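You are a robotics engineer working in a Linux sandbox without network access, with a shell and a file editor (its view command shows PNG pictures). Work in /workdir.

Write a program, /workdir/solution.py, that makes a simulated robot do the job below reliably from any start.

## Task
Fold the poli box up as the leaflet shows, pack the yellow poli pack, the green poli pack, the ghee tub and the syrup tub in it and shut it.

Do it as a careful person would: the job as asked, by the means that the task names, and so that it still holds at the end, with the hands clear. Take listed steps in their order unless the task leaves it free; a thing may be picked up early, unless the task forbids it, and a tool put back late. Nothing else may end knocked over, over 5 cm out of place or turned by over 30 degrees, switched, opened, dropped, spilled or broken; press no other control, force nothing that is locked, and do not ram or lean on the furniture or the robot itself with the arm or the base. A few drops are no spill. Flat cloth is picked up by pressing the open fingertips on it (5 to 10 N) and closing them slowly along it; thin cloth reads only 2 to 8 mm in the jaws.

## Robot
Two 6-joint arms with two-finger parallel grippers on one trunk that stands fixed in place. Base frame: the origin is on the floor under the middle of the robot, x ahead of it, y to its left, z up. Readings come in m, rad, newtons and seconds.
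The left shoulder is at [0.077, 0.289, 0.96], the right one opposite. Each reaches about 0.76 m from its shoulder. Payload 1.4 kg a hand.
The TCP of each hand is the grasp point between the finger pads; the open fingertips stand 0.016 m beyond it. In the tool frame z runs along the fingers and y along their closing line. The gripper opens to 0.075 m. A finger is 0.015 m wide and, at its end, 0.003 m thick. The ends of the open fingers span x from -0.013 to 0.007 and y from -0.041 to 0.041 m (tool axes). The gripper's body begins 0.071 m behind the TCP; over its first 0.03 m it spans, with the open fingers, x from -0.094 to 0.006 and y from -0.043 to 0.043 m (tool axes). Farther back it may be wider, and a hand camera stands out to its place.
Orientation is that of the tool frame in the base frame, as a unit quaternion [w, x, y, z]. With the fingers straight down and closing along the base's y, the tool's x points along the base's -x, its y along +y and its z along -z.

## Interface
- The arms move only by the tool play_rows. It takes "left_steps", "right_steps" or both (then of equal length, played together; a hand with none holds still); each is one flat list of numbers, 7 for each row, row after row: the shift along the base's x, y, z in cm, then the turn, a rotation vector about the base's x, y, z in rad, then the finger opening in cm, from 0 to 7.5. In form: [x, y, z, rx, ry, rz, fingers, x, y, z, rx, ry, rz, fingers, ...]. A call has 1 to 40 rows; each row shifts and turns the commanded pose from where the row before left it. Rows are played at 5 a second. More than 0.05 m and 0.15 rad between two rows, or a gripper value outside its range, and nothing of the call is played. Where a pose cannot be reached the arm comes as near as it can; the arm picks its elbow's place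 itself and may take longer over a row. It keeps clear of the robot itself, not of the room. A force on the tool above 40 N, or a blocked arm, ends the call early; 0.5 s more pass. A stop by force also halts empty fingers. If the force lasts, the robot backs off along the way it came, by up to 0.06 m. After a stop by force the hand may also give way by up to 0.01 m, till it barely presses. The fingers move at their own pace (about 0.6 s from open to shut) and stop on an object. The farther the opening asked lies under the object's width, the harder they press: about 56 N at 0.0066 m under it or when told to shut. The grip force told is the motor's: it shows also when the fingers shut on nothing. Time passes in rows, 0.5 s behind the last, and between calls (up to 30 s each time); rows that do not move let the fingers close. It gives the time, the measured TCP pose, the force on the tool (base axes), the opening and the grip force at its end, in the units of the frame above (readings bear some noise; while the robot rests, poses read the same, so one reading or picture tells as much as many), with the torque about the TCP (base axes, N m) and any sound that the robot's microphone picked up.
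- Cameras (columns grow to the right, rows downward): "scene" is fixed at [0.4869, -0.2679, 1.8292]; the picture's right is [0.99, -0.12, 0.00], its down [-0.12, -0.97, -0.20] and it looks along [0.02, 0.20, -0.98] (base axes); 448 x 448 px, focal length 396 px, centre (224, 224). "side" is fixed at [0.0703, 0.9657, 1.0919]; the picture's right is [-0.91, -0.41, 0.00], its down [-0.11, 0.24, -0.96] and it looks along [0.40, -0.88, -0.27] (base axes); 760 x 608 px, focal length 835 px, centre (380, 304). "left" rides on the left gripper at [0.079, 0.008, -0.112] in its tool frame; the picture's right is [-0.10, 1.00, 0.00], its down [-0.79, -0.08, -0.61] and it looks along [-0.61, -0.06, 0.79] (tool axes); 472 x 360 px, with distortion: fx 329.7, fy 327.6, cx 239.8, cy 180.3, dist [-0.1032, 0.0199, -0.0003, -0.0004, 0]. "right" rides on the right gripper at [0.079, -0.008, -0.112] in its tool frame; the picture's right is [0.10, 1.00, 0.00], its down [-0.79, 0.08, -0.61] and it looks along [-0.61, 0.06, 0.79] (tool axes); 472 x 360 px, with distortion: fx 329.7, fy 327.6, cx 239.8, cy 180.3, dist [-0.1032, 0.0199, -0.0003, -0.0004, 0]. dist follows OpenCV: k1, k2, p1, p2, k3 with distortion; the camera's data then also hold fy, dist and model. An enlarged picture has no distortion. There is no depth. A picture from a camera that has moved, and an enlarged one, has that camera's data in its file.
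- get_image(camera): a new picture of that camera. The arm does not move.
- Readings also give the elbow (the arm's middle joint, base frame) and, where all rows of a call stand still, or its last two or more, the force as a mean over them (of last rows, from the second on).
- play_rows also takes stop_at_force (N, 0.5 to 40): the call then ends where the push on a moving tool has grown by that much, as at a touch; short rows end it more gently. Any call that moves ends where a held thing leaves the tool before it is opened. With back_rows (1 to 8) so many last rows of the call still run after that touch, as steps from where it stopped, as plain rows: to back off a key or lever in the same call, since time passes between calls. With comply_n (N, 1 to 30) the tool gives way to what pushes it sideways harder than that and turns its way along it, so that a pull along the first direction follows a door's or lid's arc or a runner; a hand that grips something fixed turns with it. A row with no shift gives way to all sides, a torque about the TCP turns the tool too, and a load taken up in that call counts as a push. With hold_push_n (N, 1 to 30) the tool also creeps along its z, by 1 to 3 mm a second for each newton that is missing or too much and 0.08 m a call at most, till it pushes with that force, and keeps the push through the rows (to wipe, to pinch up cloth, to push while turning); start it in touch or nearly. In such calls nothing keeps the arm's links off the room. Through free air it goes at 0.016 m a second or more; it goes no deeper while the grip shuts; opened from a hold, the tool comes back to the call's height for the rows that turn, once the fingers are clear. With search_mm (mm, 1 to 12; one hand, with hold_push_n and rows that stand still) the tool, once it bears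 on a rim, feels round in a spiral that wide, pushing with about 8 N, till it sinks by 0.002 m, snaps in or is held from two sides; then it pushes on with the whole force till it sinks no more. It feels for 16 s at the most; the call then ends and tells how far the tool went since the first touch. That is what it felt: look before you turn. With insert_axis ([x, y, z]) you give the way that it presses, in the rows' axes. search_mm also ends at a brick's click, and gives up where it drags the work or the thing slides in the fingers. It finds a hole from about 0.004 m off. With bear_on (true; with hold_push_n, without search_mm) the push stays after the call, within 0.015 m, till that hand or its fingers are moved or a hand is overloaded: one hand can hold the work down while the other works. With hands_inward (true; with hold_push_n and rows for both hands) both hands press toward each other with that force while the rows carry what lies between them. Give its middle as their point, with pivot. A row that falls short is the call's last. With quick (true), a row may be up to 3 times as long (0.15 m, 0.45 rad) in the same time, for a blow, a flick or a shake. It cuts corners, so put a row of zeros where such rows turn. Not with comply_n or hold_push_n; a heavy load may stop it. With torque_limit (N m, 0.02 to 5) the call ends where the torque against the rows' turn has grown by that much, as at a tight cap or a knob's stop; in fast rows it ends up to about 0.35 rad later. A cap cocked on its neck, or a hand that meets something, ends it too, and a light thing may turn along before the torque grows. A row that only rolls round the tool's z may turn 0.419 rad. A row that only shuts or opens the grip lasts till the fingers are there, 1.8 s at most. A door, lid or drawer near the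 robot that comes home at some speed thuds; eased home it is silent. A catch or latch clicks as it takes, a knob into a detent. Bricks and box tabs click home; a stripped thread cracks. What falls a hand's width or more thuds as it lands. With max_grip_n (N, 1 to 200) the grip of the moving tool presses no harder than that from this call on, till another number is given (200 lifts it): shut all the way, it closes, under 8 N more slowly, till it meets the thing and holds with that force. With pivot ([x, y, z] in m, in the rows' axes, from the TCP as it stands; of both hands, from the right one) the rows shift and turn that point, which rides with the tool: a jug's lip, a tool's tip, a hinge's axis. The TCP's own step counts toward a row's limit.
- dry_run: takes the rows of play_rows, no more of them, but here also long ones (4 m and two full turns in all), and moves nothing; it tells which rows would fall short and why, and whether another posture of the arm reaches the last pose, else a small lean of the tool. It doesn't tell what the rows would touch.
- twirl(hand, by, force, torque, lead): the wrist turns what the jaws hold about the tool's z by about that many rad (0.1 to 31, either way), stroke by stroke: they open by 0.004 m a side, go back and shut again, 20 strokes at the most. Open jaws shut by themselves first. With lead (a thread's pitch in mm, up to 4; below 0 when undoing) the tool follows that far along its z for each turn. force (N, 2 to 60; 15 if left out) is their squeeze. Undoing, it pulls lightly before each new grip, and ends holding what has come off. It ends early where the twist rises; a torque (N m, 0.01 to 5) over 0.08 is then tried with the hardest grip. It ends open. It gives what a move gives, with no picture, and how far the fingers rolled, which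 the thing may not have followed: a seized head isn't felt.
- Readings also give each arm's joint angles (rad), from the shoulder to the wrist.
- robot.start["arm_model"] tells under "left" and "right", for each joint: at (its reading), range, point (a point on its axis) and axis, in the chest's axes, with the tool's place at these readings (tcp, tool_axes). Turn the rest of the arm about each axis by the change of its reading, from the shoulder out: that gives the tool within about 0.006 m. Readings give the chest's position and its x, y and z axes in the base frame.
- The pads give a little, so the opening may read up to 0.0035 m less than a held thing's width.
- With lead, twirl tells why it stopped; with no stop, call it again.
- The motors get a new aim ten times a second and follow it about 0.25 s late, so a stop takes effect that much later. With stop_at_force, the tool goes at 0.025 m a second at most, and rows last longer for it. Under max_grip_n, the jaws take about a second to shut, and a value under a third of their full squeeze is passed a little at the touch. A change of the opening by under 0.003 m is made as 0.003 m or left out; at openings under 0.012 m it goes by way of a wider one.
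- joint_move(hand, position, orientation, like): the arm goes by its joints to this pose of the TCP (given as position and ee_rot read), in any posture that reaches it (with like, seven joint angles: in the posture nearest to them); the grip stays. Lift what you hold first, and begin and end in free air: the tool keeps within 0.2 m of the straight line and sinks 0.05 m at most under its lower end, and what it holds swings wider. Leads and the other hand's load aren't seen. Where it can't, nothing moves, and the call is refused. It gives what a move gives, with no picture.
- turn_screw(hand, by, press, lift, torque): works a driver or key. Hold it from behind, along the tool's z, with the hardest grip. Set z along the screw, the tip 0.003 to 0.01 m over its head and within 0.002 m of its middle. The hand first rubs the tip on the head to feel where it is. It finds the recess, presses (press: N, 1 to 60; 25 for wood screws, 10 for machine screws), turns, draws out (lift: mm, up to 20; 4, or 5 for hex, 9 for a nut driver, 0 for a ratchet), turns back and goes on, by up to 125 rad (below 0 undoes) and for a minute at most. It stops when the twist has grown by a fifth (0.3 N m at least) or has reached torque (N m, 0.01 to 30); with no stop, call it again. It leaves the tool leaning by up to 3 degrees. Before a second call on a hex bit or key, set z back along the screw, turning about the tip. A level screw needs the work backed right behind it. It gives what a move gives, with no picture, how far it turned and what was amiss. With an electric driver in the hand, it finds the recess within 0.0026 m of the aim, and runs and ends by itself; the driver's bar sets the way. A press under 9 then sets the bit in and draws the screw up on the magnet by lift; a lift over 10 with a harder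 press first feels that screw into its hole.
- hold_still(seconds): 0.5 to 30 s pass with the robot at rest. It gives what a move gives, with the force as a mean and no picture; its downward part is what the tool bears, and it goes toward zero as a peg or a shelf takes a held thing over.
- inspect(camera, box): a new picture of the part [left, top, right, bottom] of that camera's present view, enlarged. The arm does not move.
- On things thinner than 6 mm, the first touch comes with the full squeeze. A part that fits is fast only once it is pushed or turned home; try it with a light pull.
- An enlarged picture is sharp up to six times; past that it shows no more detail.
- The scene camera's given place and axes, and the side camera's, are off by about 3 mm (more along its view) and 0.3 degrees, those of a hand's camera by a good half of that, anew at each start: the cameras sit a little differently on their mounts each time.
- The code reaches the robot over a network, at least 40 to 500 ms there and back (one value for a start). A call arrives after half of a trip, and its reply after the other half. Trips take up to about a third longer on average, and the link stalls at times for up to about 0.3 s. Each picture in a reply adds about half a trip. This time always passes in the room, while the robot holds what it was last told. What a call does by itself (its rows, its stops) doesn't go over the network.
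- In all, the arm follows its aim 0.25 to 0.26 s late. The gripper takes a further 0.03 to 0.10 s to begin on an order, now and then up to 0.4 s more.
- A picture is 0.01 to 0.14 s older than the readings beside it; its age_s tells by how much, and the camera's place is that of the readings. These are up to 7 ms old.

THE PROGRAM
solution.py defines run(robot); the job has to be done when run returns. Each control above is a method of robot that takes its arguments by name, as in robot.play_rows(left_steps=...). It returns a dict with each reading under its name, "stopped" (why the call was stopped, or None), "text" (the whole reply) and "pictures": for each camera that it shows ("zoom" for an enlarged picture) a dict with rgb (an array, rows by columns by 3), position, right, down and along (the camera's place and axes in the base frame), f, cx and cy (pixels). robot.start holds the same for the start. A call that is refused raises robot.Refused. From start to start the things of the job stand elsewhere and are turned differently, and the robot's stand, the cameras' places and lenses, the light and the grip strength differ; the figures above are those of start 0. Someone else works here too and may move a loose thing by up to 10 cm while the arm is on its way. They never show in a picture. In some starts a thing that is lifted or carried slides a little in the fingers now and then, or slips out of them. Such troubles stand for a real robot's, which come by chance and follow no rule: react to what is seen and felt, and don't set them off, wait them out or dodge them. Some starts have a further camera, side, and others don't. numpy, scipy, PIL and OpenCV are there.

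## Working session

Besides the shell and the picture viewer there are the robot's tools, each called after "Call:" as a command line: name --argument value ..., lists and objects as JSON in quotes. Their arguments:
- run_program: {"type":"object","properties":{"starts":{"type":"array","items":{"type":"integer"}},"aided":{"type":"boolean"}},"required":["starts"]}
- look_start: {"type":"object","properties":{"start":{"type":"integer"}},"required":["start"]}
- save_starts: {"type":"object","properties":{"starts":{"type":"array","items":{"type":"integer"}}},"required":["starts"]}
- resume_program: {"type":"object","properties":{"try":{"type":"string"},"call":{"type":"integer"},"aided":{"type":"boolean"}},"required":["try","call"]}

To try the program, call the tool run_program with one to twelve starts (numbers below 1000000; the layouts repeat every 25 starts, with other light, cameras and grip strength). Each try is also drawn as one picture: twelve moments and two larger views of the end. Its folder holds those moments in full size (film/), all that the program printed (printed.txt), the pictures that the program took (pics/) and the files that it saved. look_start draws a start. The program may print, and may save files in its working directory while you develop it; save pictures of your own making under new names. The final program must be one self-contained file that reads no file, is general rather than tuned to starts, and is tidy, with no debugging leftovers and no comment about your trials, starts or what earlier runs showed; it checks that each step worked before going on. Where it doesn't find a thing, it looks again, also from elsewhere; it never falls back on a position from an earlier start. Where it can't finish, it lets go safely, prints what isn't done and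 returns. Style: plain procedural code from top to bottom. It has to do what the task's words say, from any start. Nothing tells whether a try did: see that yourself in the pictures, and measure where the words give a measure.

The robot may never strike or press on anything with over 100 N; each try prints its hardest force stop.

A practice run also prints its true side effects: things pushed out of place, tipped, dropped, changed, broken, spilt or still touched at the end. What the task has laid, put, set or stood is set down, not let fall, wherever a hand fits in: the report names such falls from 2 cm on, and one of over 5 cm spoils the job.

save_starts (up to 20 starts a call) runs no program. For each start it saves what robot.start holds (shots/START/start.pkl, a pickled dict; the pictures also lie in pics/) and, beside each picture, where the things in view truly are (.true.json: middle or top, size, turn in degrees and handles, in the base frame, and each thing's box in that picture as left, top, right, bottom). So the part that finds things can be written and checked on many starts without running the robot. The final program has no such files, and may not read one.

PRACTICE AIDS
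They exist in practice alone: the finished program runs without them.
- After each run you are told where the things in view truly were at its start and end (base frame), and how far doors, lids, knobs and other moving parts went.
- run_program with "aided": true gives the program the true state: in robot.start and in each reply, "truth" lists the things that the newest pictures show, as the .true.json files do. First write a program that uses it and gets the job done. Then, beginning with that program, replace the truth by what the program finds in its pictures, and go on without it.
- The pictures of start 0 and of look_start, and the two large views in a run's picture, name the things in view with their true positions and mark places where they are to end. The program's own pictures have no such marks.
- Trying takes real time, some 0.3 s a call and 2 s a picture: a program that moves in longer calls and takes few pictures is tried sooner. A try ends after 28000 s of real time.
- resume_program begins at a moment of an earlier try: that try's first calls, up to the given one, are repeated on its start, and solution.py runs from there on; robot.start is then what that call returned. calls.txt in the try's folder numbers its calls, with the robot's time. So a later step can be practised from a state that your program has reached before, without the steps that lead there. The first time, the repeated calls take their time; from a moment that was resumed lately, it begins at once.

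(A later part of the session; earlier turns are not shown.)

```bash
cd /workdir; cat dev/40_cal.py dev/42_room.py
```

```text
# ---------------------------------------------------------------- calibration on the flat blank

def edge_normals(cam, points, normals):
    """Pixels of edge points, and the unit normals of the edges in the picture."""
    uv = project(cam, points)
    out = project(cam, points + normals * MM) - uv
    tangent = project(cam, points + np.cross(normals, EZ) * MM) - uv
    across = np.c_[tangent[:, 1], -tangent[:, 0]]
    across *= np.sign((across * out).sum(1))[:, None] / (np.linalg.norm(across, axis=1)[:, None] + 1e-9)
    return uv, across


def fit_blank(cam, reach, doubt):
    """Turn and shift a camera till the flat blank's edges fall on those in its picture.

    Gives the camera, the information matrix of its pose and the share of the edge points in view that were found.
    """
    points, normals = S["flat edges"]
    points, normals = to_world(points), normals @ box_axes().T
    d = (points - cam["position"]) @ cam["axes"]
    seen = (d[:, 2] > 0.03) & (np.linalg.norm(d, axis=1) < 1.5 * d[:, 2])
    points, normals = points[seen], normals[seen]
    gx, gy = slopes(cam)
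    wide_x, wide_y = slopes(cam, 1.7)
    size = np.array(gx.shape[::-1])
    uv, across = edge_normals(cam, points, normals)
    centre, span = np.array([cam["cx"], cam["cy"]]), np.arange(-reach, reach + 1, 2)
    shifts = np.stack(np.meshgrid(span, span), -1).reshape(-1, 2)
    best = (-1e9, 0.0, (0, 0))
    for roll in np.radians(np.arange(-(reach // 6), reach // 6 + 1)) * ("hand" in cam):
        px = np.round((uv - centre) @ rot(EZ * roll)[:2, :2].T + centre + shifts[:, None]).astype(int)
        inside = ((px >= 0) & (px < size)).all(-1)
        px[~inside] = 0
        fall = -(wide_x[px[..., 1], px[..., 0]] * across[:, 0] + wide_y[px[..., 1], px[..., 0]] * across[:, 1])
        score = (np.clip(fall, -0.02, 0.04) * inside).sum(1)
        best = max(best, (score.max(), roll, tuple(shifts[score.argmax()])))
    v = np.array([0, 0, 0, best[2][1] / cam["f"], -best[2][0] / cam["f"], -best[1]])
    prior = np.diag(np.asarray(doubt) ** -2.0)
    for width in (8, 6, 4, 3, 2, 2):
        uv, across = edge_normals(nudged(cam, v), points, normals)
        offsets = np.arange(-width, width + 0.1, 0.25)
        probe = uv[:, None] + offsets[:, None] * across[:, None]
        fall = -(sample(gx, probe) * across[:, :1] + sample(gy, probe) * across[:, 1:])
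        peak = fall.argmax(1)
        found = (fall.max(1) > 0.025) & (peak > 0) & (peak < len(offsets) - 1)
        J = np.stack([((project(nudged(cam, v + e * 1e-4), points) - uv) * across).sum(1) / 1e-4 for e in np.eye(6)], 1)
        step = np.zeros(6)
        for _ in range(5):
            weight = found / (1 + ((offsets[peak] - J @ step) / (width / 4)) ** 2)
            information = J.T @ (J * weight[:, None])
            step = np.linalg.solve(information + prior, J.T @ (weight * offsets[peak]) - prior @ v)
        v += step
    in_view = ((uv > 0) & (uv < size - 1)).all(1) & (sample(cam["hidden"].astype(np.uint8), uv) == 0)
    return nudged(cam, v), information, (weight > 0.4).sum() / max(in_view.sum(), 90)


def in_box_frame(cam, box):
    R = rot(EZ * box[3])
    return R.T @ (cam["position"] - box[:3]), R.T @ cam["axes"]


def sight_blank(cam, reach):
    """Measure where a camera stands to the blank, and keep that for the calibration. Tells whether the blank shows."""
    fitted, information, share = fit_blank(corrected(cam), reach, [0.01] * 3 + [0.06] * 3)
    print("  sight %.2f" % share, end="")
    if share < 0.55:
        return False
    slack = np.diag(np.array([0.0005] * 3 + [0.0018] * 3) ** 2) * ("hand" in cam)
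    spread = np.linalg.inv(information + np.eye(6) * 1e-3) + slack
    bare = {k: cam[k] for k in ("position", "axes", "hand", "q", "tool") if k in cam}
    S["sights"].append((bare, in_box_frame(fitted, S["box"]), np.linalg.cholesky(np.linalg.inv(spread)).T))
    card = to_world(S["flat edges"][0] - 8 * S["flat edges"][1])
    S["paper"][cam.get("hand", "scene")] = [
        np.nanmedian(probe(np.where(cam["hidden"], np.nan, np.float32(channel)), fitted, card)) for channel in np.moveaxis(cam["rgb"], -1, 0)]
    return True


def solve_calibration():
    """The errors of the arms and cameras and the blank's pose that explain all sights best."""
    slots = {"left": np.arange(23), "right": np.arange(23, 46), "scene": np.arange(46, 52)}
    guess = np.r_[ARM_GUESS, ARM_GUESS, np.zeros(6), S["box"][:2], TABLE, S["box"][3]]
    doubt = np.r_[ARM_DOUBT, ARM_DOUBT, 0.003, 0.003, 0.006, [0.005] * 3, 0.1, 0.1, 0.002, 0.5]
    x = np.r_[S["cal"]["left"], S["cal"]["right"], S["cal"]["scene"], S["box"]]

    def miss(x, cam, seen, scale):
        p, R = in_box_frame(corrected(cam, x[slots[cam.get("hand", "scene")]]), x[52:])
        return scale @ np.r_[seen[1].T @ (p - seen[0]), rotvec(seen[1].T @ R)]

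    for _ in range(3):
        A, b = np.diag(doubt ** -2.0), (guess - x) / doubt ** 2
        for sight in S["sights"]:
            r, J = miss(x, *sight), np.zeros((6, len(x)))
            for k in np.r_[slots[sight[0].get("hand", "scene")], 52:56]:
                J[:, k] = (miss(x + np.eye(len(x))[k] * 1e-5, *sight) - r) / 1e-5
            weight = 1 / (1 + r @ r / 60)
            A, b = A + weight * J.T @ J, b - weight * J.T @ r
        x = x + np.linalg.solve(A, b)
    S["cal"].update({name: x[index] for name, index in slots.items()})
    S["box"] = x[52:]
    return [float(np.linalg.norm(miss(x, *sight))) for sight in S["sights"]]


CAMERA = np.array([79.0, 0.0, -112.0])


def viewpoints(hand, thing, distances, count):
    """Poses, differing in all joints, from which a hand's camera looks at a thing."""
    rng, poses = np.random.default_rng(0), []
    solids = [tray_solid(), *panels()]
    for _ in range(1500):
        target = to_world([rng.uniform(-90, 90), rng.uniform(-130, 60), 0], thing)
        R = (turn(EZ, heading(hand, target)) @ turn(EY, rng.uniform(-50, 15)) @ turn(EX, rng.uniform(-35, 35))
             @ turn(EZ, rng.uniform(-90, 90)) @ DOWN)
        look = R @ unit([-0.4, 0, 0.9])
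        eye = target - look * rng.uniform(*distances)
        pose = eye - R @ CAMERA * MM, R, 75.0, NO_LOAD
        if look[2] > -0.7 or eye[0] < 0.23 or pose[0][0] < 0.25 or pose[0][2] < TABLE + 0.085:
            continue
        q, room = inverse(hand, *pose[:2])
        if room > 0.05 and abs(q[5]) < 1.7 and abs(q[3]) < 1.4 and q[2] > 0.45 and rank([(0, hand, [pose], None)], solids, least=20):
            poses.append((q, pose))
        if len(poses) == 50:
            break
    chosen = poses[:1]
    while len(chosen) < min(count, len(poses)):
        chosen.append(max(poses, key=lambda a: min(np.linalg.norm((a[0] - b[0]) * [2, 2, 1, 2, 2, 1]) for b in chosen)))
    return [pose for _, pose in sorted(chosen, key=lambda a: a[0][5])]


def calibrate(overview):
    """Let both hands look at the flat blank, and work out the errors. Tells whether all sights agree."""
    S["sights"], pictures = [], [overview]
    if not sight_blank(overview, 12):
        return False
    solve_calibration()
    for hand in HANDS:
        for k, pose in enumerate(viewpoints(hand, S["box"], (0.21, 0.3), 7)):
            travel(hand, pose, 130 if k == 0 else 0)
            pictures.append(hand_picture(hand))
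            if sight_blank(pictures[-1], 48 if k < 3 else 24):
                solve_calibration()
        park(hand)
    S["sights"] = []
    if not sight_blank(scene_picture(surroundings("box", 0.01)), 4):
        return False
    for picture in pictures[1:]:
        sight_blank(picture, 12)
    misses = solve_calibration()
    print(np.round(misses))
    good = [sight[0].get("hand") for sight, miss in zip(S["sights"], misses) if miss < 8]
    return all(good.count(hand) >= 4 for hand in HANDS)


# ---------------------------------------------------------------- the room

LEAFLET = np.array([0.21, 0.185, 0.258])  # half its width, and how far back and up its sheet slopes
PACK, TUB, TRAY = np.array([62.5, 23, 13]), np.array([21, 21, 15.5]), np.array([130, 100, 6])  # half sizes, mm
LABEL = np.array([5.5, 5.0])  # the border about a pack's label
# in the order of packing: half size and place in the box
GOODS = {"yellow poli pack": (PACK, (0, -50)), "green poli pack": (PACK, (0, 4)),
         "ghee tub": (TUB, (-36, 54)), "syrup tub": (TUB, (36, 54))}


def robot_mask(cam):
    """What the robot covers in a picture of the scene camera."""
    mask = np.zeros(cam["rgb"].shape[:2], np.uint8)
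    paint(mask, cam, np.array([(x, y, z) for x in (-0.06, 0.18) for y in (-0.44, 0.44) for z in (0.779, 0.9)]))
    for hand in HANDS:
        for middle, radius in zip(balls(hand, joints(hand), gap(hand)), RADII):
            size = (radius + 0.012 + 0.01 * (radius > 0.04)) * cam["f"] / ((middle - cam["position"]) @ cam["axes"][:, 2])
            cv2.circle(mask, project(cam, middle).round().astype(int).tolist(), int(size) + 1, 1, -1)
    return mask > 0


def cells(points):
    """Indices of points in the table plan."""
    index = np.round((np.asarray(points)[..., :2] - PLAN[:2]) / PLAN[2]).astype(int)
    return tuple(np.moveaxis(np.clip(index, 0, np.array(PLAN[3:]) - 1), -1, 0))


def fill(outlines):
    """The cells of the table plan within polygons."""
    mask = np.zeros(PLAN[3:], np.uint8)
    for outline in outlines:
        cv2.fillPoly(mask, [np.round((np.asarray(outline)[:, :2] - PLAN[:2]) / PLAN[2]).astype(np.int32)[:, ::-1].copy()], 1)
    return mask > 0


def largest(mask):
    labels = ndimage.label(mask)[0]
    return mask & (labels == np.argmax(np.r_[0, np.bincount(labels.ravel())[1:]]))


def distances(mask):
    """How far (mm) each cell of the plan is from the marked ones."""
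    return np.minimum(cv2.distanceTransform(np.uint8(~mask), cv2.DIST_L2, 5), 300) * PLAN[2] / MM


def rectangle(mask):
    """The pose of the least rectangle about cells of the plan, with its x along its length."""
    middle, size, degrees = cv2.minAreaRect((np.argwhere(mask) * PLAN[2] + PLAN[:2]).astype(np.float32))
    return np.array([*middle, S["box"][2], np.radians(degrees + 90 * (size[1] > size[0]))])


def footprint(pose, half):
    return to_world(np.array([(1, 1, 0), (1, -1, 0), (-1, -1, 0), (-1, 1, 0)]) * half, pose)


def solid(pose, half):
    return block(pose[:3] + EZ * half[2] * MM, rot(EZ * pose[3]), half * MM)


def tray_solid():
    return solid(S["tray"], TRAY + [0, 0, 12])


def in_frame(pose, points):
    """Points (mm) in the frame of a thing."""
    return (points - pose[:3]) @ rot(EZ * pose[3]) / MM


def carrier(name):
    """What one of the goods lies on: the box, the tray or the table."""
    for thing, half in (("box", [90, 95]), ("tray", TRAY[:2])):
        if (np.abs(in_frame(S[thing], S["goods"][name][:3])[:2]) < half).all():
            return thing
    return "table"


def find_leaflet(cams, blank):
    """The middle of the foot of the leaflet's sheet and the way it faces, or None."""
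    def rim(out):
        u, v = np.linspace(-0.95, 0.95, 14), np.linspace(0.05, 0.7, 6)
        sides = [np.c_[0 * v + sign * (1 + out), v, v] for sign in (-1, 1)]
        return np.vstack([np.c_[u, 0 * u - out, 0 * u + max(0, -out)], *sides]) * LEAFLET

    u, v = (g.ravel() for g in np.meshgrid(np.linspace(-0.8, 0.8, 6), [0.2, 0.45, 0.7]))
    inner, outer = np.vstack([rim(-0.025), rim(-0.06), np.c_[u, v, v] * LEAFLET]), np.vstack([rim(0.03), rim(0.12)])
    maps = []
    for cam in cams:
        rgb = cam["rgb"].astype(np.float32) / S["paper"]["scene"]
        white = (rgb[..., 2] > 0.9 * rgb[..., 0]) & (rgb.min(2) > 0.55)
        white = ndimage.gaussian_filter(ndimage.binary_closing(white, iterations=2) * 2.0 - 1, 1.2)
        own = np.zeros(white.shape, np.uint8)
        cv2.fillConvexPoly(own, cv2.convexHull(project(cam, plan_points(TABLE)[blank]).astype(np.int32)), 1)
        maps.append(np.where(cam["hidden"], 0, np.where(own, -1, white)))
    white = np.pad(np.sum(maps, 0) / np.maximum(np.sum(np.array(maps) != 0, 0), 1), 1)

    def score(poses):
        c, s = np.cos(poses[:, 2:]), np.sin(poses[:, 2:])
        total = 0
        for sign, P in ((1, inner), (-1, outer)):
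            world = np.stack([poses[:, :1] + c * P[:, 0] - s * P[:, 1], poses[:, 1:2] + s * P[:, 0] + c * P[:, 1], TABLE + P[:, 2] + 0 * c], -1)
            px = np.clip(project(cams[0], world).round().astype(int) + 1, 0, len(white) - 1)
            total = total + sign * white[px[..., 1], px[..., 0]].sum(1)
        return total

    poses = np.mgrid[0.25:1.0:0.02, -0.5:0.8:0.02, -2.2:0.3:0.08].reshape(3, -1).T
    for step in (0.005, 0.002, 0.002):
        poses = poses[score(poses).argmax()] + np.mgrid[-3:4, -3:4, -3:4].reshape(3, -1).T * step * np.array([1, 1, 4])
    scores = score(poses)
    return poses[scores.argmax()] if scores.max() > 30 else None


def read_room(cams):
    """From pictures of the flat blank on its table: where the table is, and what stands on it."""
    blank = fill([to_world(np.c_[panel[3], np.zeros(len(panel[3]))]) for panel in PANELS.values()])
    views = np.array([plan_view(cam, TABLE) for cam in cams])
    seen = np.array([plan_view(dict(cam, rgb=~cam["hidden"] * np.float32(1)), TABLE) > 0.99 for cam in cams])
    view = ndimage.gaussian_filter(np.where(seen[-1, ..., None], views[-1], views[0]), (1, 1, 0)) + 4
    seen = seen.any(0)
    paper = S["paper"]["scene"] = np.median(view[blank & seen], 0)
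    tint = np.log(view[..., ::2] / view[..., 1:2])
    ring = ndimage.binary_dilation(blank, iterations=12) & ~ndimage.binary_dilation(blank, iterations=3) & seen
    wood = np.median(tint[ring & (tint[..., 0] - tint[..., 1] > np.log(paper[0] / paper[2]) + 0.12)], 0)
    table = seen & (np.abs(tint - wood) < [0.11, 0.13]).all(-1) & (view[..., 1] > 0.22 * paper[1])
    table = ndimage.binary_opening(table | ndimage.binary_dilation(blank, iterations=2), iterations=2)
    labels = ndimage.label(table)[0]
    table &= np.bincount(labels.ravel())[labels] > 2500
    sure = table & ~ndimage.binary_dilation(blank, iterations=3) | ndimage.binary_erosion(blank, iterations=12)
    top = fill([cv2.convexHull((np.argwhere(sure) * PLAN[2] + PLAN[:2]).astype(np.float32))[:, 0]])
    things = ndimage.binary_opening(top & seen & ~table & (np.abs(tint - wood) > 0.2).any(-1), iterations=5)
    teal = seen & top & (tint[..., 0] - np.log(paper[0] / paper[1]) < -0.3)
    S["tray"] = rectangle(teal & ndimage.binary_fill_holes(largest(ndimage.binary_closing(teal, iterations=3))))
    known = [footprint(S["tray"], TRAY)]
    leaflet = find_leaflet(cams, blank)
    if leaflet is not None:
        foot, M = np.array([*leaflet[:2], TABLE]), rot(EZ * leaflet[2])
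        A, b = block(foot + M @ (LEAFLET * [0, 0.5, 0.5]), M, LEAFLET * [1, 0.55, 0.53])
        face = M @ unit([0, -LEAFLET[2], LEAFLET[1]])
        S["room"]["leaflet"] = np.vstack([A, face]), np.r_[b, face @ foot + 0.005]
        sheet = foot + np.array([(1, 0, 0), (1, 1, 1), (-1, 1, 1), (-1, 0, 0)]) * LEAFLET @ M.T
        eye = cams[0]["position"]
        known.append(eye + (sheet - eye) * (eye[2] - TABLE) / (eye[2] - sheet[:, 2:]))
    things = ndimage.binary_opening(things & ~ndimage.binary_dilation(fill(known), iterations=8), iterations=4)
    trunk = np.linalg.norm(plan_points(0), axis=-1) < 0.11
    S["clutter"], S["top"] = distances(things | trunk), distances(~top)
    for hand, way in zip(HANDS, (EY, -EY)):  # beyond the table's ends there may be a wall
        S["room"][hand] = -way[None], np.array([-max(0.53, (plan_points(0)[top] @ way).max())])


def outline_points(angles, names=PANELS, step=15):
    """Points along the edges of the panels, in the box frame."""
    frames, points = panel_frames(angles), []
    for name in names:
        flat = np.vstack([along_outline(PANELS[name][3], step)[0], PANELS[name][3]])
        points.append(np.c_[flat, np.full(len(flat), CARD / 2)] @ frames[name][0].T + frames[name][1])
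    return np.vstack(points)


def swept(states):
    return np.vstack([outline_points({**S["angles"], **state}, step=25) for state in states])


def placed(points, boxes):
    """Points of the box frame in the base frame, for each of many poses of the box."""
    c, s, (x, y, z) = np.cos(boxes[:, 3:]), np.sin(boxes[:, 3:]), np.asarray(points, float).T * MM
    return np.stack([c * x - s * y, s * x + c * y, z + 0 * c], -1) + boxes[:, None, :3]


def floor_room(name):
    """How far each cell of the plan is from what lies on the table, other than this thing and its load."""
    outlines = [footprint(pose, GOODS[k][0]) for k, pose in S["goods"].items() if carrier(k) == "table"]
    if name != "tray":
        outlines.append(footprint(S["tray"], TRAY))
    else:
        lows = [to_world(points[points[:, 2] < 45]) for points in (outline_points(S["angles"], [panel], 5) for panel in PANELS)]
        outlines += [cv2.convexHull(low[:, :2].astype(np.float32))[:, 0] for low in lows if len(low)]
    return distances(fill(outlines))


def elbow_room(name, poses, points, floor=None):
    """How far (mm) points of the box or the tray keep from all else, and its footing from the table's edge, at many poses."""
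    world, floor = placed(points, poses), floor_room(name) if floor is None else floor
    footing = placed([(x, y, 0) for x in (-1, 1) for y in (-1, 1)] * np.array((80, 85, 0) if name == "box" else (105, 75, 0)), poses)
    gaps = [floor[cells(world[:, points[:, 2] < 45])].min(1), S["clutter"][cells(world[:, points[:, 2] < 120])].min(1),
            S["top"][cells(footing)].min(1) + 6]
    gaps += [(A @ world.swapaxes(1, 2) - b[:, None]).max(1).min(1) / MM for A, b in (SHELF, *S["room"].values())]
    return np.min(gaps, 0)
```

```bash
cd /workdir; cat dev/44_track.py dev/70_run.py dev/90_dbg.py tmp/ideal.py tmp/allideal.sh
```

```text
# ---------------------------------------------------------------- following the box, the tray and the goods

def tints(cam, blur=0.8):
    """The logarithms of a picture's red, green and blue, less those of the card; what is hidden has none."""
    rgb = ndimage.gaussian_filter(cam["rgb"].astype(np.float32), (blur, blur, 0))
    rgb[cam["hidden"]] = np.nan
    return np.moveaxis(np.log((rgb + 8) / (np.float32(S["paper"][cam.get("hand", "scene")]) + 8)), -1, 0)


def edge_image(tint):
    return 1.6 * tint[2] - 0.6 * tint[0]


def probe(image, cam, points):
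    """A picture's values at points in the room."""
    uv = project(cam, points).astype(np.float32).reshape(-1, points.shape[-2], 2)
    return cv2.remap(image, uv, None, cv2.INTER_LINEAR, borderValue=np.nan).reshape(points.shape[:-1])


def search(score, pose, reach, spin, size):
    """The pose within a reach (m) and a spin (degrees) that scores best, and its score. The thing is so many m across."""
    for step in (0.004, 0.002, 0.001, 0.0005):
        n, m = int(reach / step), int(np.radians(spin) * size / step / 2)
        poses = pose + np.mgrid[-n:n + 1, -n:n + 1, 0:1, -m:m + 1].reshape(4, -1).T * [step, step, 0, 2 * step / size]
        scores = np.concatenate([score(part) for part in np.array_split(poses, len(poses) // 2000 + 1)])
        pose, reach, spin = poses[scores.argmax()], 1.1 * step, np.degrees(2.2 * step / size) * (spin > 0)
    return pose, scores.max()


def screened(points, eye, solids):
    """Whether solids stand between points and an eye."""
    hidden, rays = np.zeros(len(points), bool), eye - points
    for A, b in solids:
        room, rate = b - points @ A.T, rays @ A.T + 1e-12
        first, last = np.where(rate < 0, room / rate, 0.005).max(1), np.where(rate > 0, room / rate, 1).min(1)
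        hidden |= np.maximum(first, 0.005) < last
    return hidden


def box_edges():
    """For each panel: points on its outline, their normals, and the names of the creases that they lie on."""
    edges = {}
    for name, (parent, _, _, outline) in PANELS.items():
        points, normals = along_outline(outline, 4)
        crease = np.full(len(points), "cut", object)
        for neighbour, (its_parent, _, _, its_outline) in PANELS.items():
            if neighbour == parent or its_parent == name:
                crease[within(its_outline, points + normals)] = name if neighbour == parent else neighbour
        edges[name] = np.c_[points, np.full(len(points), CARD / 2)], np.c_[normals, np.zeros(len(points))], crease
    return edges


def edge_frames(angles):
    """The edge points in the box frame, the ways out of their panels, and the normals of the panels' inner faces."""
    frames = panel_frames(angles)
    return [np.vstack(column) for column in zip(*(
        (points @ frames[name][0].T + frames[name][1], normals @ frames[name][0].T, 0 * points + frames[name][0][:, 2])
        for name, (points, normals, _) in S["edges"].items()))]


def edge_probes(angles, cam, width):
    """Which edge points show, the way across them in the picture, and for each two pale points and a dark one.

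    A cut edge that faces the camera is a dark line. A face that looks up is paler than what lies beyond it.
    """
    points, out, face = edge_frames(angles)
    view = to_box(cam["position"]) - points
    view /= np.linalg.norm(view, axis=1)[:, None]
    across = np.cross(np.cross(face, out), view)
    across *= (np.sign((across * out).sum(1)) / np.linalg.norm(across, axis=1))[:, None]
    creases, facing_eye = np.concatenate([edge[2] for edge in S["edges"].values()]), (face * view).sum(1)
    cut, folded = creases == "cut", np.array([angles.get(name, 0) > 60 for name in creases])
    dark = cut & ((out * view).sum(1) > 0.6)
    pale = ~dark & (np.abs(facing_eye) > 0.45) & (np.sign(facing_eye) * face[:, 2] > 0.3) & (cut | folded & (facing_eye < 0))
    points = points + (face * np.sign(facing_eye)[:, None] + out * folded[:, None]) * (pale * CARD / 2)[:, None]
    frames, shown = panel_frames(angles), np.flatnonzero(dark | pale)
    solids = [SHELF, *S["room"].values(), *others(None), *(slab(name, frames) for name in PANELS)]
    shown = shown[~screened(to_world(points[shown]), cam["position"], solids)]
    offsets = np.where(dark[shown, None], [-1.5 - width, 1.5 + width, 0], [-width, -width, width])
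    return shown, across[shown], points[shown] + offsets.T[..., None] * across[shown]


def contrast(image, cam, probes):
    """How clearly (0 to 1) edges show at probes; less than 0 where there is none, and 0 where they are hidden."""
    values = probe(image, cam, probes)
    one, two, dark = np.moveaxis(values + np.roll(values, 1, -1), -2, 0) / 2  # neighbours even out the flutes
    step = np.maximum(0.75 * np.minimum(one, two) + 0.25 * np.maximum(one, two) - dark, 0)
    return np.nan_to_num(step / (step + 0.15) - 0.25)


def fit_box(cam, image, doubts):
    """Adjust the box's pose and the angles that are in doubt till its edges fall on those in a picture."""
    names, prior = list(doubts), np.diag(np.array([50, 50, 20, *doubts.values()]) ** -2.0)
    total = np.zeros(len(prior))
    for width in (5, 4, 3, 2):
        shown, across, probes = edge_probes(S["angles"], cam, 1.2)
        offsets = np.arange(-width, width + 0.1, 0.4)
        scores = contrast(image, cam, to_world(probes + offsets[:, None, None, None] * across))
        peak, points = scores.argmax(0), edge_frames(S["angles"])[0][shown]
        found = (scores.max(0) > 0.12) & (peak > 0) & (peak < len(offsets) - 1)
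        shifts = [EX, EY, np.cross(EZ, points) * np.radians(1)]
        shifts += [edge_frames({**S["angles"], name: S["angles"][name] + 1})[0][shown] - points for name in names]
        J, step = np.stack([(shift * across).sum(1) for shift in shifts], 1), np.zeros(len(prior))
        for _ in range(5):
            weight = 0.3 * found / (1 + ((offsets[peak] - J @ step) / (width / 3)) ** 2)
            step = np.linalg.solve(J.T @ (J * weight[:, None]) + prior, J.T @ (weight * offsets[peak]) - prior @ total)
        total += step
        S["box"] = np.r_[to_world([*step[:2], 0]), S["box"][3] + np.radians(step[2])]
        S["angles"].update({name: S["angles"][name] + change for name, change in zip(names, step[3:])})
    scores = contrast(image, cam, to_world(edge_probes(S["angles"], cam, 1.2)[2]))
    return (scores > 0.1).sum() / max(80, (scores != 0).sum())


def track_box(cam, expected, reach, spin):
    """Find the box near where it was, and the angles of the panels that were to change. Tells what share of its edges shows."""
    sharp, soft = edge_image(tints(cam, 0.7)), edge_image(tints(cam, 1.3))

    def fit(angles):
        return contrast(soft, cam, to_world(edge_probes(angles, cam, 2.0)[2])).sum()

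    def find_pose(reach, spin):
        probes = edge_probes(S["angles"], cam, 2.5)[2]
        probes = probes[:, np.arange(probes.shape[1]) % 12 < 4]
        S["box"] = search(lambda poses: contrast(soft, cam, placed(probes.reshape(-1, 3), poses).reshape(-1, *probes.shape)).sum(1),
                          S["box"], reach, spin, 0.35)[0]

    before = dict(S["angles"])
    S["angles"].update(expected)
    find_pose(reach, spin)
    if expected:
        states = [{**before, **{k: before[k] + (v - before[k]) * s for k, v in expected.items()}} for s in np.linspace(0, 1, 16)]
        S["angles"] = max(states[::-1], key=fit)
        find_pose(0.012, 3)
        for name in list(expected) * min(len(expected), 2):
            low = -45 if name in EARS or name == "lid flap" else 0
            S["angles"] = max(({**S["angles"], name: a} for a in np.arange(low, 115.0, 3)),
                              key=lambda angles: fit(angles) - abs(angles[name] - S["angles"][name]) / 30)
    return fit_box(cam, sharp, {name: 10 if name in expected else 2.5 for name, a in S["angles"].items() if name in expected or abs(a) > 10})


def hue_of(name, cam):
    """How much (0 to 1) each pixel has the colour of the tray or of one of the goods."""
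    r, g, b = tints(cam)
    hue = {"tray": (g - r - 0.05) / 0.3, "yellow poli pack": (np.minimum(r, g) - b - 0.45) / 0.5,
           "green poli pack": (g - np.maximum(r, b) - 0.05) / 0.35, "ghee tub": (r + b - 2 * g + 0.1 + np.minimum(r - g, 0)) / 0.7,
           "syrup tub": (b - g - np.maximum(r - g, 0) - 0.05) / 0.4}[name]
    return np.clip(hue, 0, 1), b


def locate(name, cam, pose, reach, spin):
    """The pose of the tray or of one of the goods, and how well (0 to 1) it shows there."""
    hue, blue = hue_of(name, cam)
    half = TRAY if name == "tray" else GOODS[name][0]
    if half is TUB:
        normals = np.array([turn(EZ, a)[:2, 0] for a in range(0, 360, 12)])
        points = normals * half[0]
    else:
        corners = np.array([(1, 1), (-1, 1), (-1, -1), (1, -1)]) * (half[:2] - LABEL * (half is PACK))
        points, normals = along_outline(corners, half[0] / 7)
    beyond = (normals @ in_frame(pose, cam["position"])[:2] < 0) | (half is PACK)
    rings = np.vstack([np.c_[points + normals * off, np.where(beyond, 2 * half[2], 3)] for off in (-2.2, 2.2)])

    def score(poses):
        world = placed(rings, poses).reshape(len(poses), 2, -1, 3)
        inner, outer = np.moveaxis(probe(hue, cam, world), 1, 0)
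        if half is PACK:  # a white label in a coloured border
            step = np.clip(-np.diff(probe(blue, cam, world), axis=1)[:, 0] / 1.2, -0.2, 1)
            gain = step * (0.3 + 0.7 * outer)
        else:
            gain = inner - outer
        return np.nansum(gain, 1) / np.maximum(np.isfinite(gain).sum(1), 0.6 * len(points))

    return search(score, pose, reach, spin * (half is not TUB), 2 * half[0] * MM)


def surroundings(name, margin, expected={}):
    """Points that enclose a thing, with a margin (m)."""
    if name == "box":
        points = to_world(swept([{}, expected]))
    else:
        points = footprint(place_of(name), TRAY if name == "tray" else GOODS[name][0])
    return np.vstack([points + (x, y, 0) for x in (-margin, margin) for y in (-margin, margin)])


def place_of(name):
    return S["goods"][name] if name in GOODS else S[name]


def views(name, expected):
    """Pictures to look for a thing in, each with the reach and spin of the search: first close, then wide, then from the hands."""
    yield corrected(scene_picture(surroundings(name, 0.02, expected))), 0.028, 10
    yield corrected(scene_picture(surroundings(name, 0.13, expected))), 0.14, 90 if name in GOODS else 36
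    for hand in HANDS:
        for pose in viewpoints(hand, place_of(name), (0.27, 0.4), 2):
            travel(hand, pose, 130)
            cam = corrected(hand_picture(hand))
            park(hand)
            yield cam, 0.12, 90 if name in GOODS else 36


def measure(name, cam, reach, spin, expected={}):
    """Take note of where a picture shows a thing. Tells whether it does."""
    start, angles = place_of(name), dict(S["angles"])
    if name == "box":
        quality = track_box(cam, expected, reach, spin) - 0.3
        pose, S["box"] = S["box"], start
    else:
        pose, quality = locate(name, cam, start, reach, spin)
    noted(name, cam, pose, quality, expected)
    if quality < 0.27:
        S["angles"] = angles
    elif name in GOODS:
        S["goods"][name] = pose
    else:
        shift(name, pose)
    return quality >= 0.27


def look_at(name, expected={}):
    """Measure anew where a thing is; of the box, also how the panels stand that were expected to change."""
    for cam, reach, spin in views(name, expected):
        if measure(name, cam, reach, spin, expected):
            if reach > 0.1:
                measure(name, *next(views(name, {})))
            return
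    raise Trouble("the " + name + " is not to be seen")


def make_sure(name):
    """With a hand over it, see that nobody has moved the box or the tray."""
    cam = corrected(scene_picture(surroundings(name, 0.02)))
    if name == "box":
        probes = edge_probes(S["angles"], cam, 2.5)[2]
        scores = contrast(edge_image(tints(cam, 1.3)), cam, to_world(probes))
        gone = (scores < 0).sum() > 30 + (scores > 0).sum()
    else:
        gone = locate(name, cam, S[name], 0.008, 2)[1] < 0.15 and locate(name, cam, S[name], 0.11, 20)[1] > 0.3
    S["alarms"] = (S["alarms"] + 1) * gone
    if S["alarms"] == 1:
        raise Setback("the " + name + " has been moved")


# ---------------------------------------------------------------- the job

def survey():
    """Find the blank, the tray, the goods and what else is on the table, and calibrate the arms and cameras."""
    first = camera_of(S["robot"].start["pictures"]["scene"])
    cams = [dict(first, hidden=robot_mask(first))]
    S["flat edges"], S["edges"] = flat_edges(), box_edges()
    retract()
    for _ in range(4):
        S["scene"] = scene_picture()
        cams.append(S["scene"])
        S["box"] = find_blank(corrected(S["scene"]), TABLE)[0]
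        read_room(cams)
        try:
            if calibrate(scene_picture(surroundings("box", 0.01))):
                break
        except Setback as reason:
            print("setback:", reason)
            let_go()
        cams = []
    else:
        raise Trouble("the flat blank cannot be measured")
    read_room([corrected(cam) for cam in cams])
    look_at("tray")
    S["home"] = S["tray"]
    cam = corrected(scene_picture(surroundings("tray", 0.01)))
    for name in GOODS:
        S["goods"][name] = S["tray"] + [0, 0, 0.004, 0]
        if not measure(name, cam, 0.13, 90):
            look_at(name)


STEPS = {"look round": survey, "fold up the sides": fold_sides, "fold in the ears": fold_ears, "lock the front wall": fold_front,
         "fold the lid": fold_lid, "pack the goods": pack_goods, "shut the box": shut_box}


def run(robot):
    begin(robot)
    left = list(STEPS)
    try:
        while left:
            STEPS[left[0]]()
            left.pop(0)
    except (Trouble, Setback, robot.Refused) as reason:
        print("Stopped, as", reason, "- not done:", ", ".join(left))
    try:
        let_go()
        if "home" in S:
            tray_home()
    except (Trouble, Setback, robot.Refused) as reason:
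        print("Not tidied up:", reason)

import pickle, time
np.set_printoptions(precision=1, suppress=True, linewidth=200)
LOG = []
def dump(): pickle.dump(LOG, open('log.pkl', 'wb'))
class Counter:
    def __init__(s, r, n=0): s.r = r; s.n = n; s.start = getattr(r, "start", None); s.Refused = getattr(r, "Refused", None)
    def __getattr__(s, k):
        def f(**kw):
            s.n += 1
            s.last = getattr(s.r, k)(**kw)
            odd = [l for l in s.last['text'].split('\n') if l and not l.startswith(('left_', 'right_', 'chest', 't:', 'left joints', 'right joints'))]
            if odd and k in ('play_rows', 'hold_still'): print('   >>', s.n, [l[:140] for l in odd])
            if k == 'play_rows' and not s.last['stopped'] and 'out of reach' not in s.last['text']:
                for h in HANDS:
                    LOG.append((h, s.n, h + '_steps' in kw, S['sent'][h], S['lead'][h], S['aim'][h], joints(h, s.last), s.last[h + '_position'], s.last[h + '_ee_rot'], s.last[h + '_wrist_force'], s.last[h + '_moment']))
            return s.last
        return f
def save(tag):
    print('SAVED', tag, 'call', S['robot'].n)
    pickle.dump(({k: v for k, v in S.items() if k != 'robot'}, S['robot'].n), open(f'state_{tag}.pkl', 'wb'))
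def load(robot, path):
    d, n = pickle.load(open(path, 'rb')); S.update(d); S.setdefault('room', {}); S.setdefault('unsure', set()); S.setdefault('angles', dict.fromkeys(PANELS, 0.0)); S['robot'] = Counter(robot, n)
SHORT = lambda n: ''.join(w[0] for w in n.split()[2:]).upper()
def side(at=None, size=None):
    at, size = at or S.get('look', (0, 0, 40)), size or S.get('size', 0.3)
    c = camera_of(S['side']); P = to_world(at); u = project(c, P); s = size / 2 * c['f'] / ((P - c['position']) @ c['axes'][:, 2])
    H, W = c['rgb'].shape[:2]; s = min(s, H / 2 - 1); u = np.clip(u, s, [W - s, H - s])
    return S['robot'].inspect(camera='side', box=[int(u[0] - s), int(u[1] - s), int(u[0] + s), int(u[1] + s)])
def desc(o):
    if o is None: return None
    p,R=o[2][min(1,len(o[2])-1)][:2]; q=inverse(o[1],p,R)[0]
    return '%s c%.0f %s t%d r%d'%(o[1][0],o[0],to_box(p+R[:,2]*.016).round().astype(int).tolist(),np.degrees(np.arccos(-R[2,2])),np.degrees(q[5]))
def lag(h):
    p, R = true_pose(h)[:2]; a = S['aim'][h]; B = box_axes()
    return 'lag %s F %s' % (((p + R[:, 2] * .016 - a[0] - a[1][:, 2] * .016) @ B / MM).round().astype(int), (felt(h)[:3] @ B).round().astype(int))
def bx(b): return np.round(b * [1000, 1000, 0, 57.3])[[0, 1, 3]].astype(int).tolist()
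exec(open('/workdir/tmp/env.py').read())
import traceback
def look_at(name,names=()): pass
def setup_ideal(i):
    f=Fake(i); begin(f); S['box']=true_box(i); c=camera_of(f.start['pictures']['scene']); c['hidden']=robot_mask(c,f.start); cams=[c]
    g=sorted(glob.glob(f'runs/053_start{i}/state_cal.pkl'))
    if g:
        d=pickle.load(open(g[-1],'rb'))[0]
        if 'first' in d: cams.append(d['scene'])
    read_room(cams); T=things(i)
    pk=[t for t in T if t['name']=='poli pack']; tb=[t for t in T if 'tub' in t['name']]
    tr=[t for t in T if t['name']=='order tray']
    if tr: S['tray']=np.r_[tr[0]['centre'][:2],.74,np.radians(tr[0]['yaw']+90*(tr[0]['size'][1]>tr[0]['size'][0]))]
    S['home']=S['tray'].copy()
    if len(pk)==2 and len(tb)==2:
        pk.sort(key=lambda a:-np.linalg.norm(np.array(a['centre'])-np.mean([t['centre'] for t in tb],0)))
        for n,t in zip(list(GOODS)[:2]+[t['name'] for t in tb],pk+tb): S['goods'][n]=np.r_[t['centre'][:2],.744,np.radians(t['yaw'])]
    else:
        print('goods guessed'); sg=1 if (rot(EZ*S['tray'][3])@EX)[0]>0 else -1
        for n,(x,y) in zip(GOODS,((85,0),(0,0),(-82,45),(-82,-45))): S['goods'][n]=np.r_[to_world((sg*x,y,4),S['tray']),S['tray'][3]+np.pi/2]
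    for h in HANDS: S['aim'][h]=pose_at(h,PARKED,75.)
    class R:
        def hold_still(s,**k): return S['reply']
    S['robot']=R(); S['unsure']=set(); S['clicks']=2; S['rows']=0
def play(paths,carrying=False,**o):
    S['rows']+=max(map(len,paths.values()))
    B={}
    for h,path in paths.items():
        p,R,op,load=(a[0] for a in stacked([path])); q,room=inverse(h,p,R); B[h]=balls(h,q,op); fn=traceback.extract_stack()[-2:-6:-1]
        where='/'.join(f.name for f in fn)
        if room.min()<0.005: print('   !! reach',h,where,int(room.argmin()),len(path),np.degrees(q[room.argmin()]).round())
        for n,sol in {'shelf':SHELF,**S['room']}.items():
            d=distance(B[h],sol).min()/MM
            if d<-2: print('   !! hit',n,h,where,round(d))
        S['aim'][h]=path[-1]
    for h in HANDS: B.setdefault(h,standing(h)[0])
    n=max(len(b) for b in B.values()); a,b=(B[h][np.minimum(np.arange(n),len(B[h])-1)][:,BIG_BALLS] for h in HANDS)
    d=(np.linalg.norm(a[:,:,None]-b[:,None],axis=-1)-RADII[BIG_BALLS][:,None]-RADII[BIG_BALLS]).min()/MM
    if d<-2: print('   !! arms',where,round(d))
def gap(h):
    n=traceback.extract_stack()[-2].name
    return {'roll_wall':8.5,'pack_one':44,'pry':55}.get(n,2.)
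_rp=read_pose
def read_pose(h): return S['sent'][h] if h in S['sent'] else _rp(h)
def dump_state(i,tag): pickle.dump({k:v for k,v in S.items() if k not in('robot','reply')},open(f'tmp/ideal/{i}_{tag}.pkl','wb'))
STAGES=['fold_sides','fold_ears','fold_front','fold_lid','pack_goods','shut_box','tray_home']
def go(i,first=0,last=7):
    setup_ideal(i)
    if first: S.update(pickle.load(open(f'tmp/ideal/{i}_{first}.pkl','rb')))
    print('=== layout',i,bx(S['box']),bx(S['tray']))
    for k in range(first,last):
        t=time.time()
        try: globals()[STAGES[k]]()
        except Trouble as e: print('TROUBLE',e); return
        print('--',STAGES[k],'%.0fs'%(time.time()-t),'rows',S['rows'],flush=True); dump_state(i,k+1)
    print('DONE',i)
if __name__=='__main__' and len(sys.argv)>3:
    for i in sys.argv[3:]:
        sys.stdout=open(f'tmp/ideal/{i}.txt','w',buffering=1)
        try: go(int(i),int(sys.argv[1]),int(sys.argv[2]))
        except Exception: traceback.print_exc(file=sys.stdout)
#!/bin/bash
# usage: allideal.sh FIRST LAST layouts...
cd /workdir; export OMP_NUM_THREADS=1; a=$1; b=$2; shift 2
printf '%s\n' "$@" | xargs -P 2 -I{} nice python3 tmp/ideal.py $a $b {} >/dev/null 2>&1
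```

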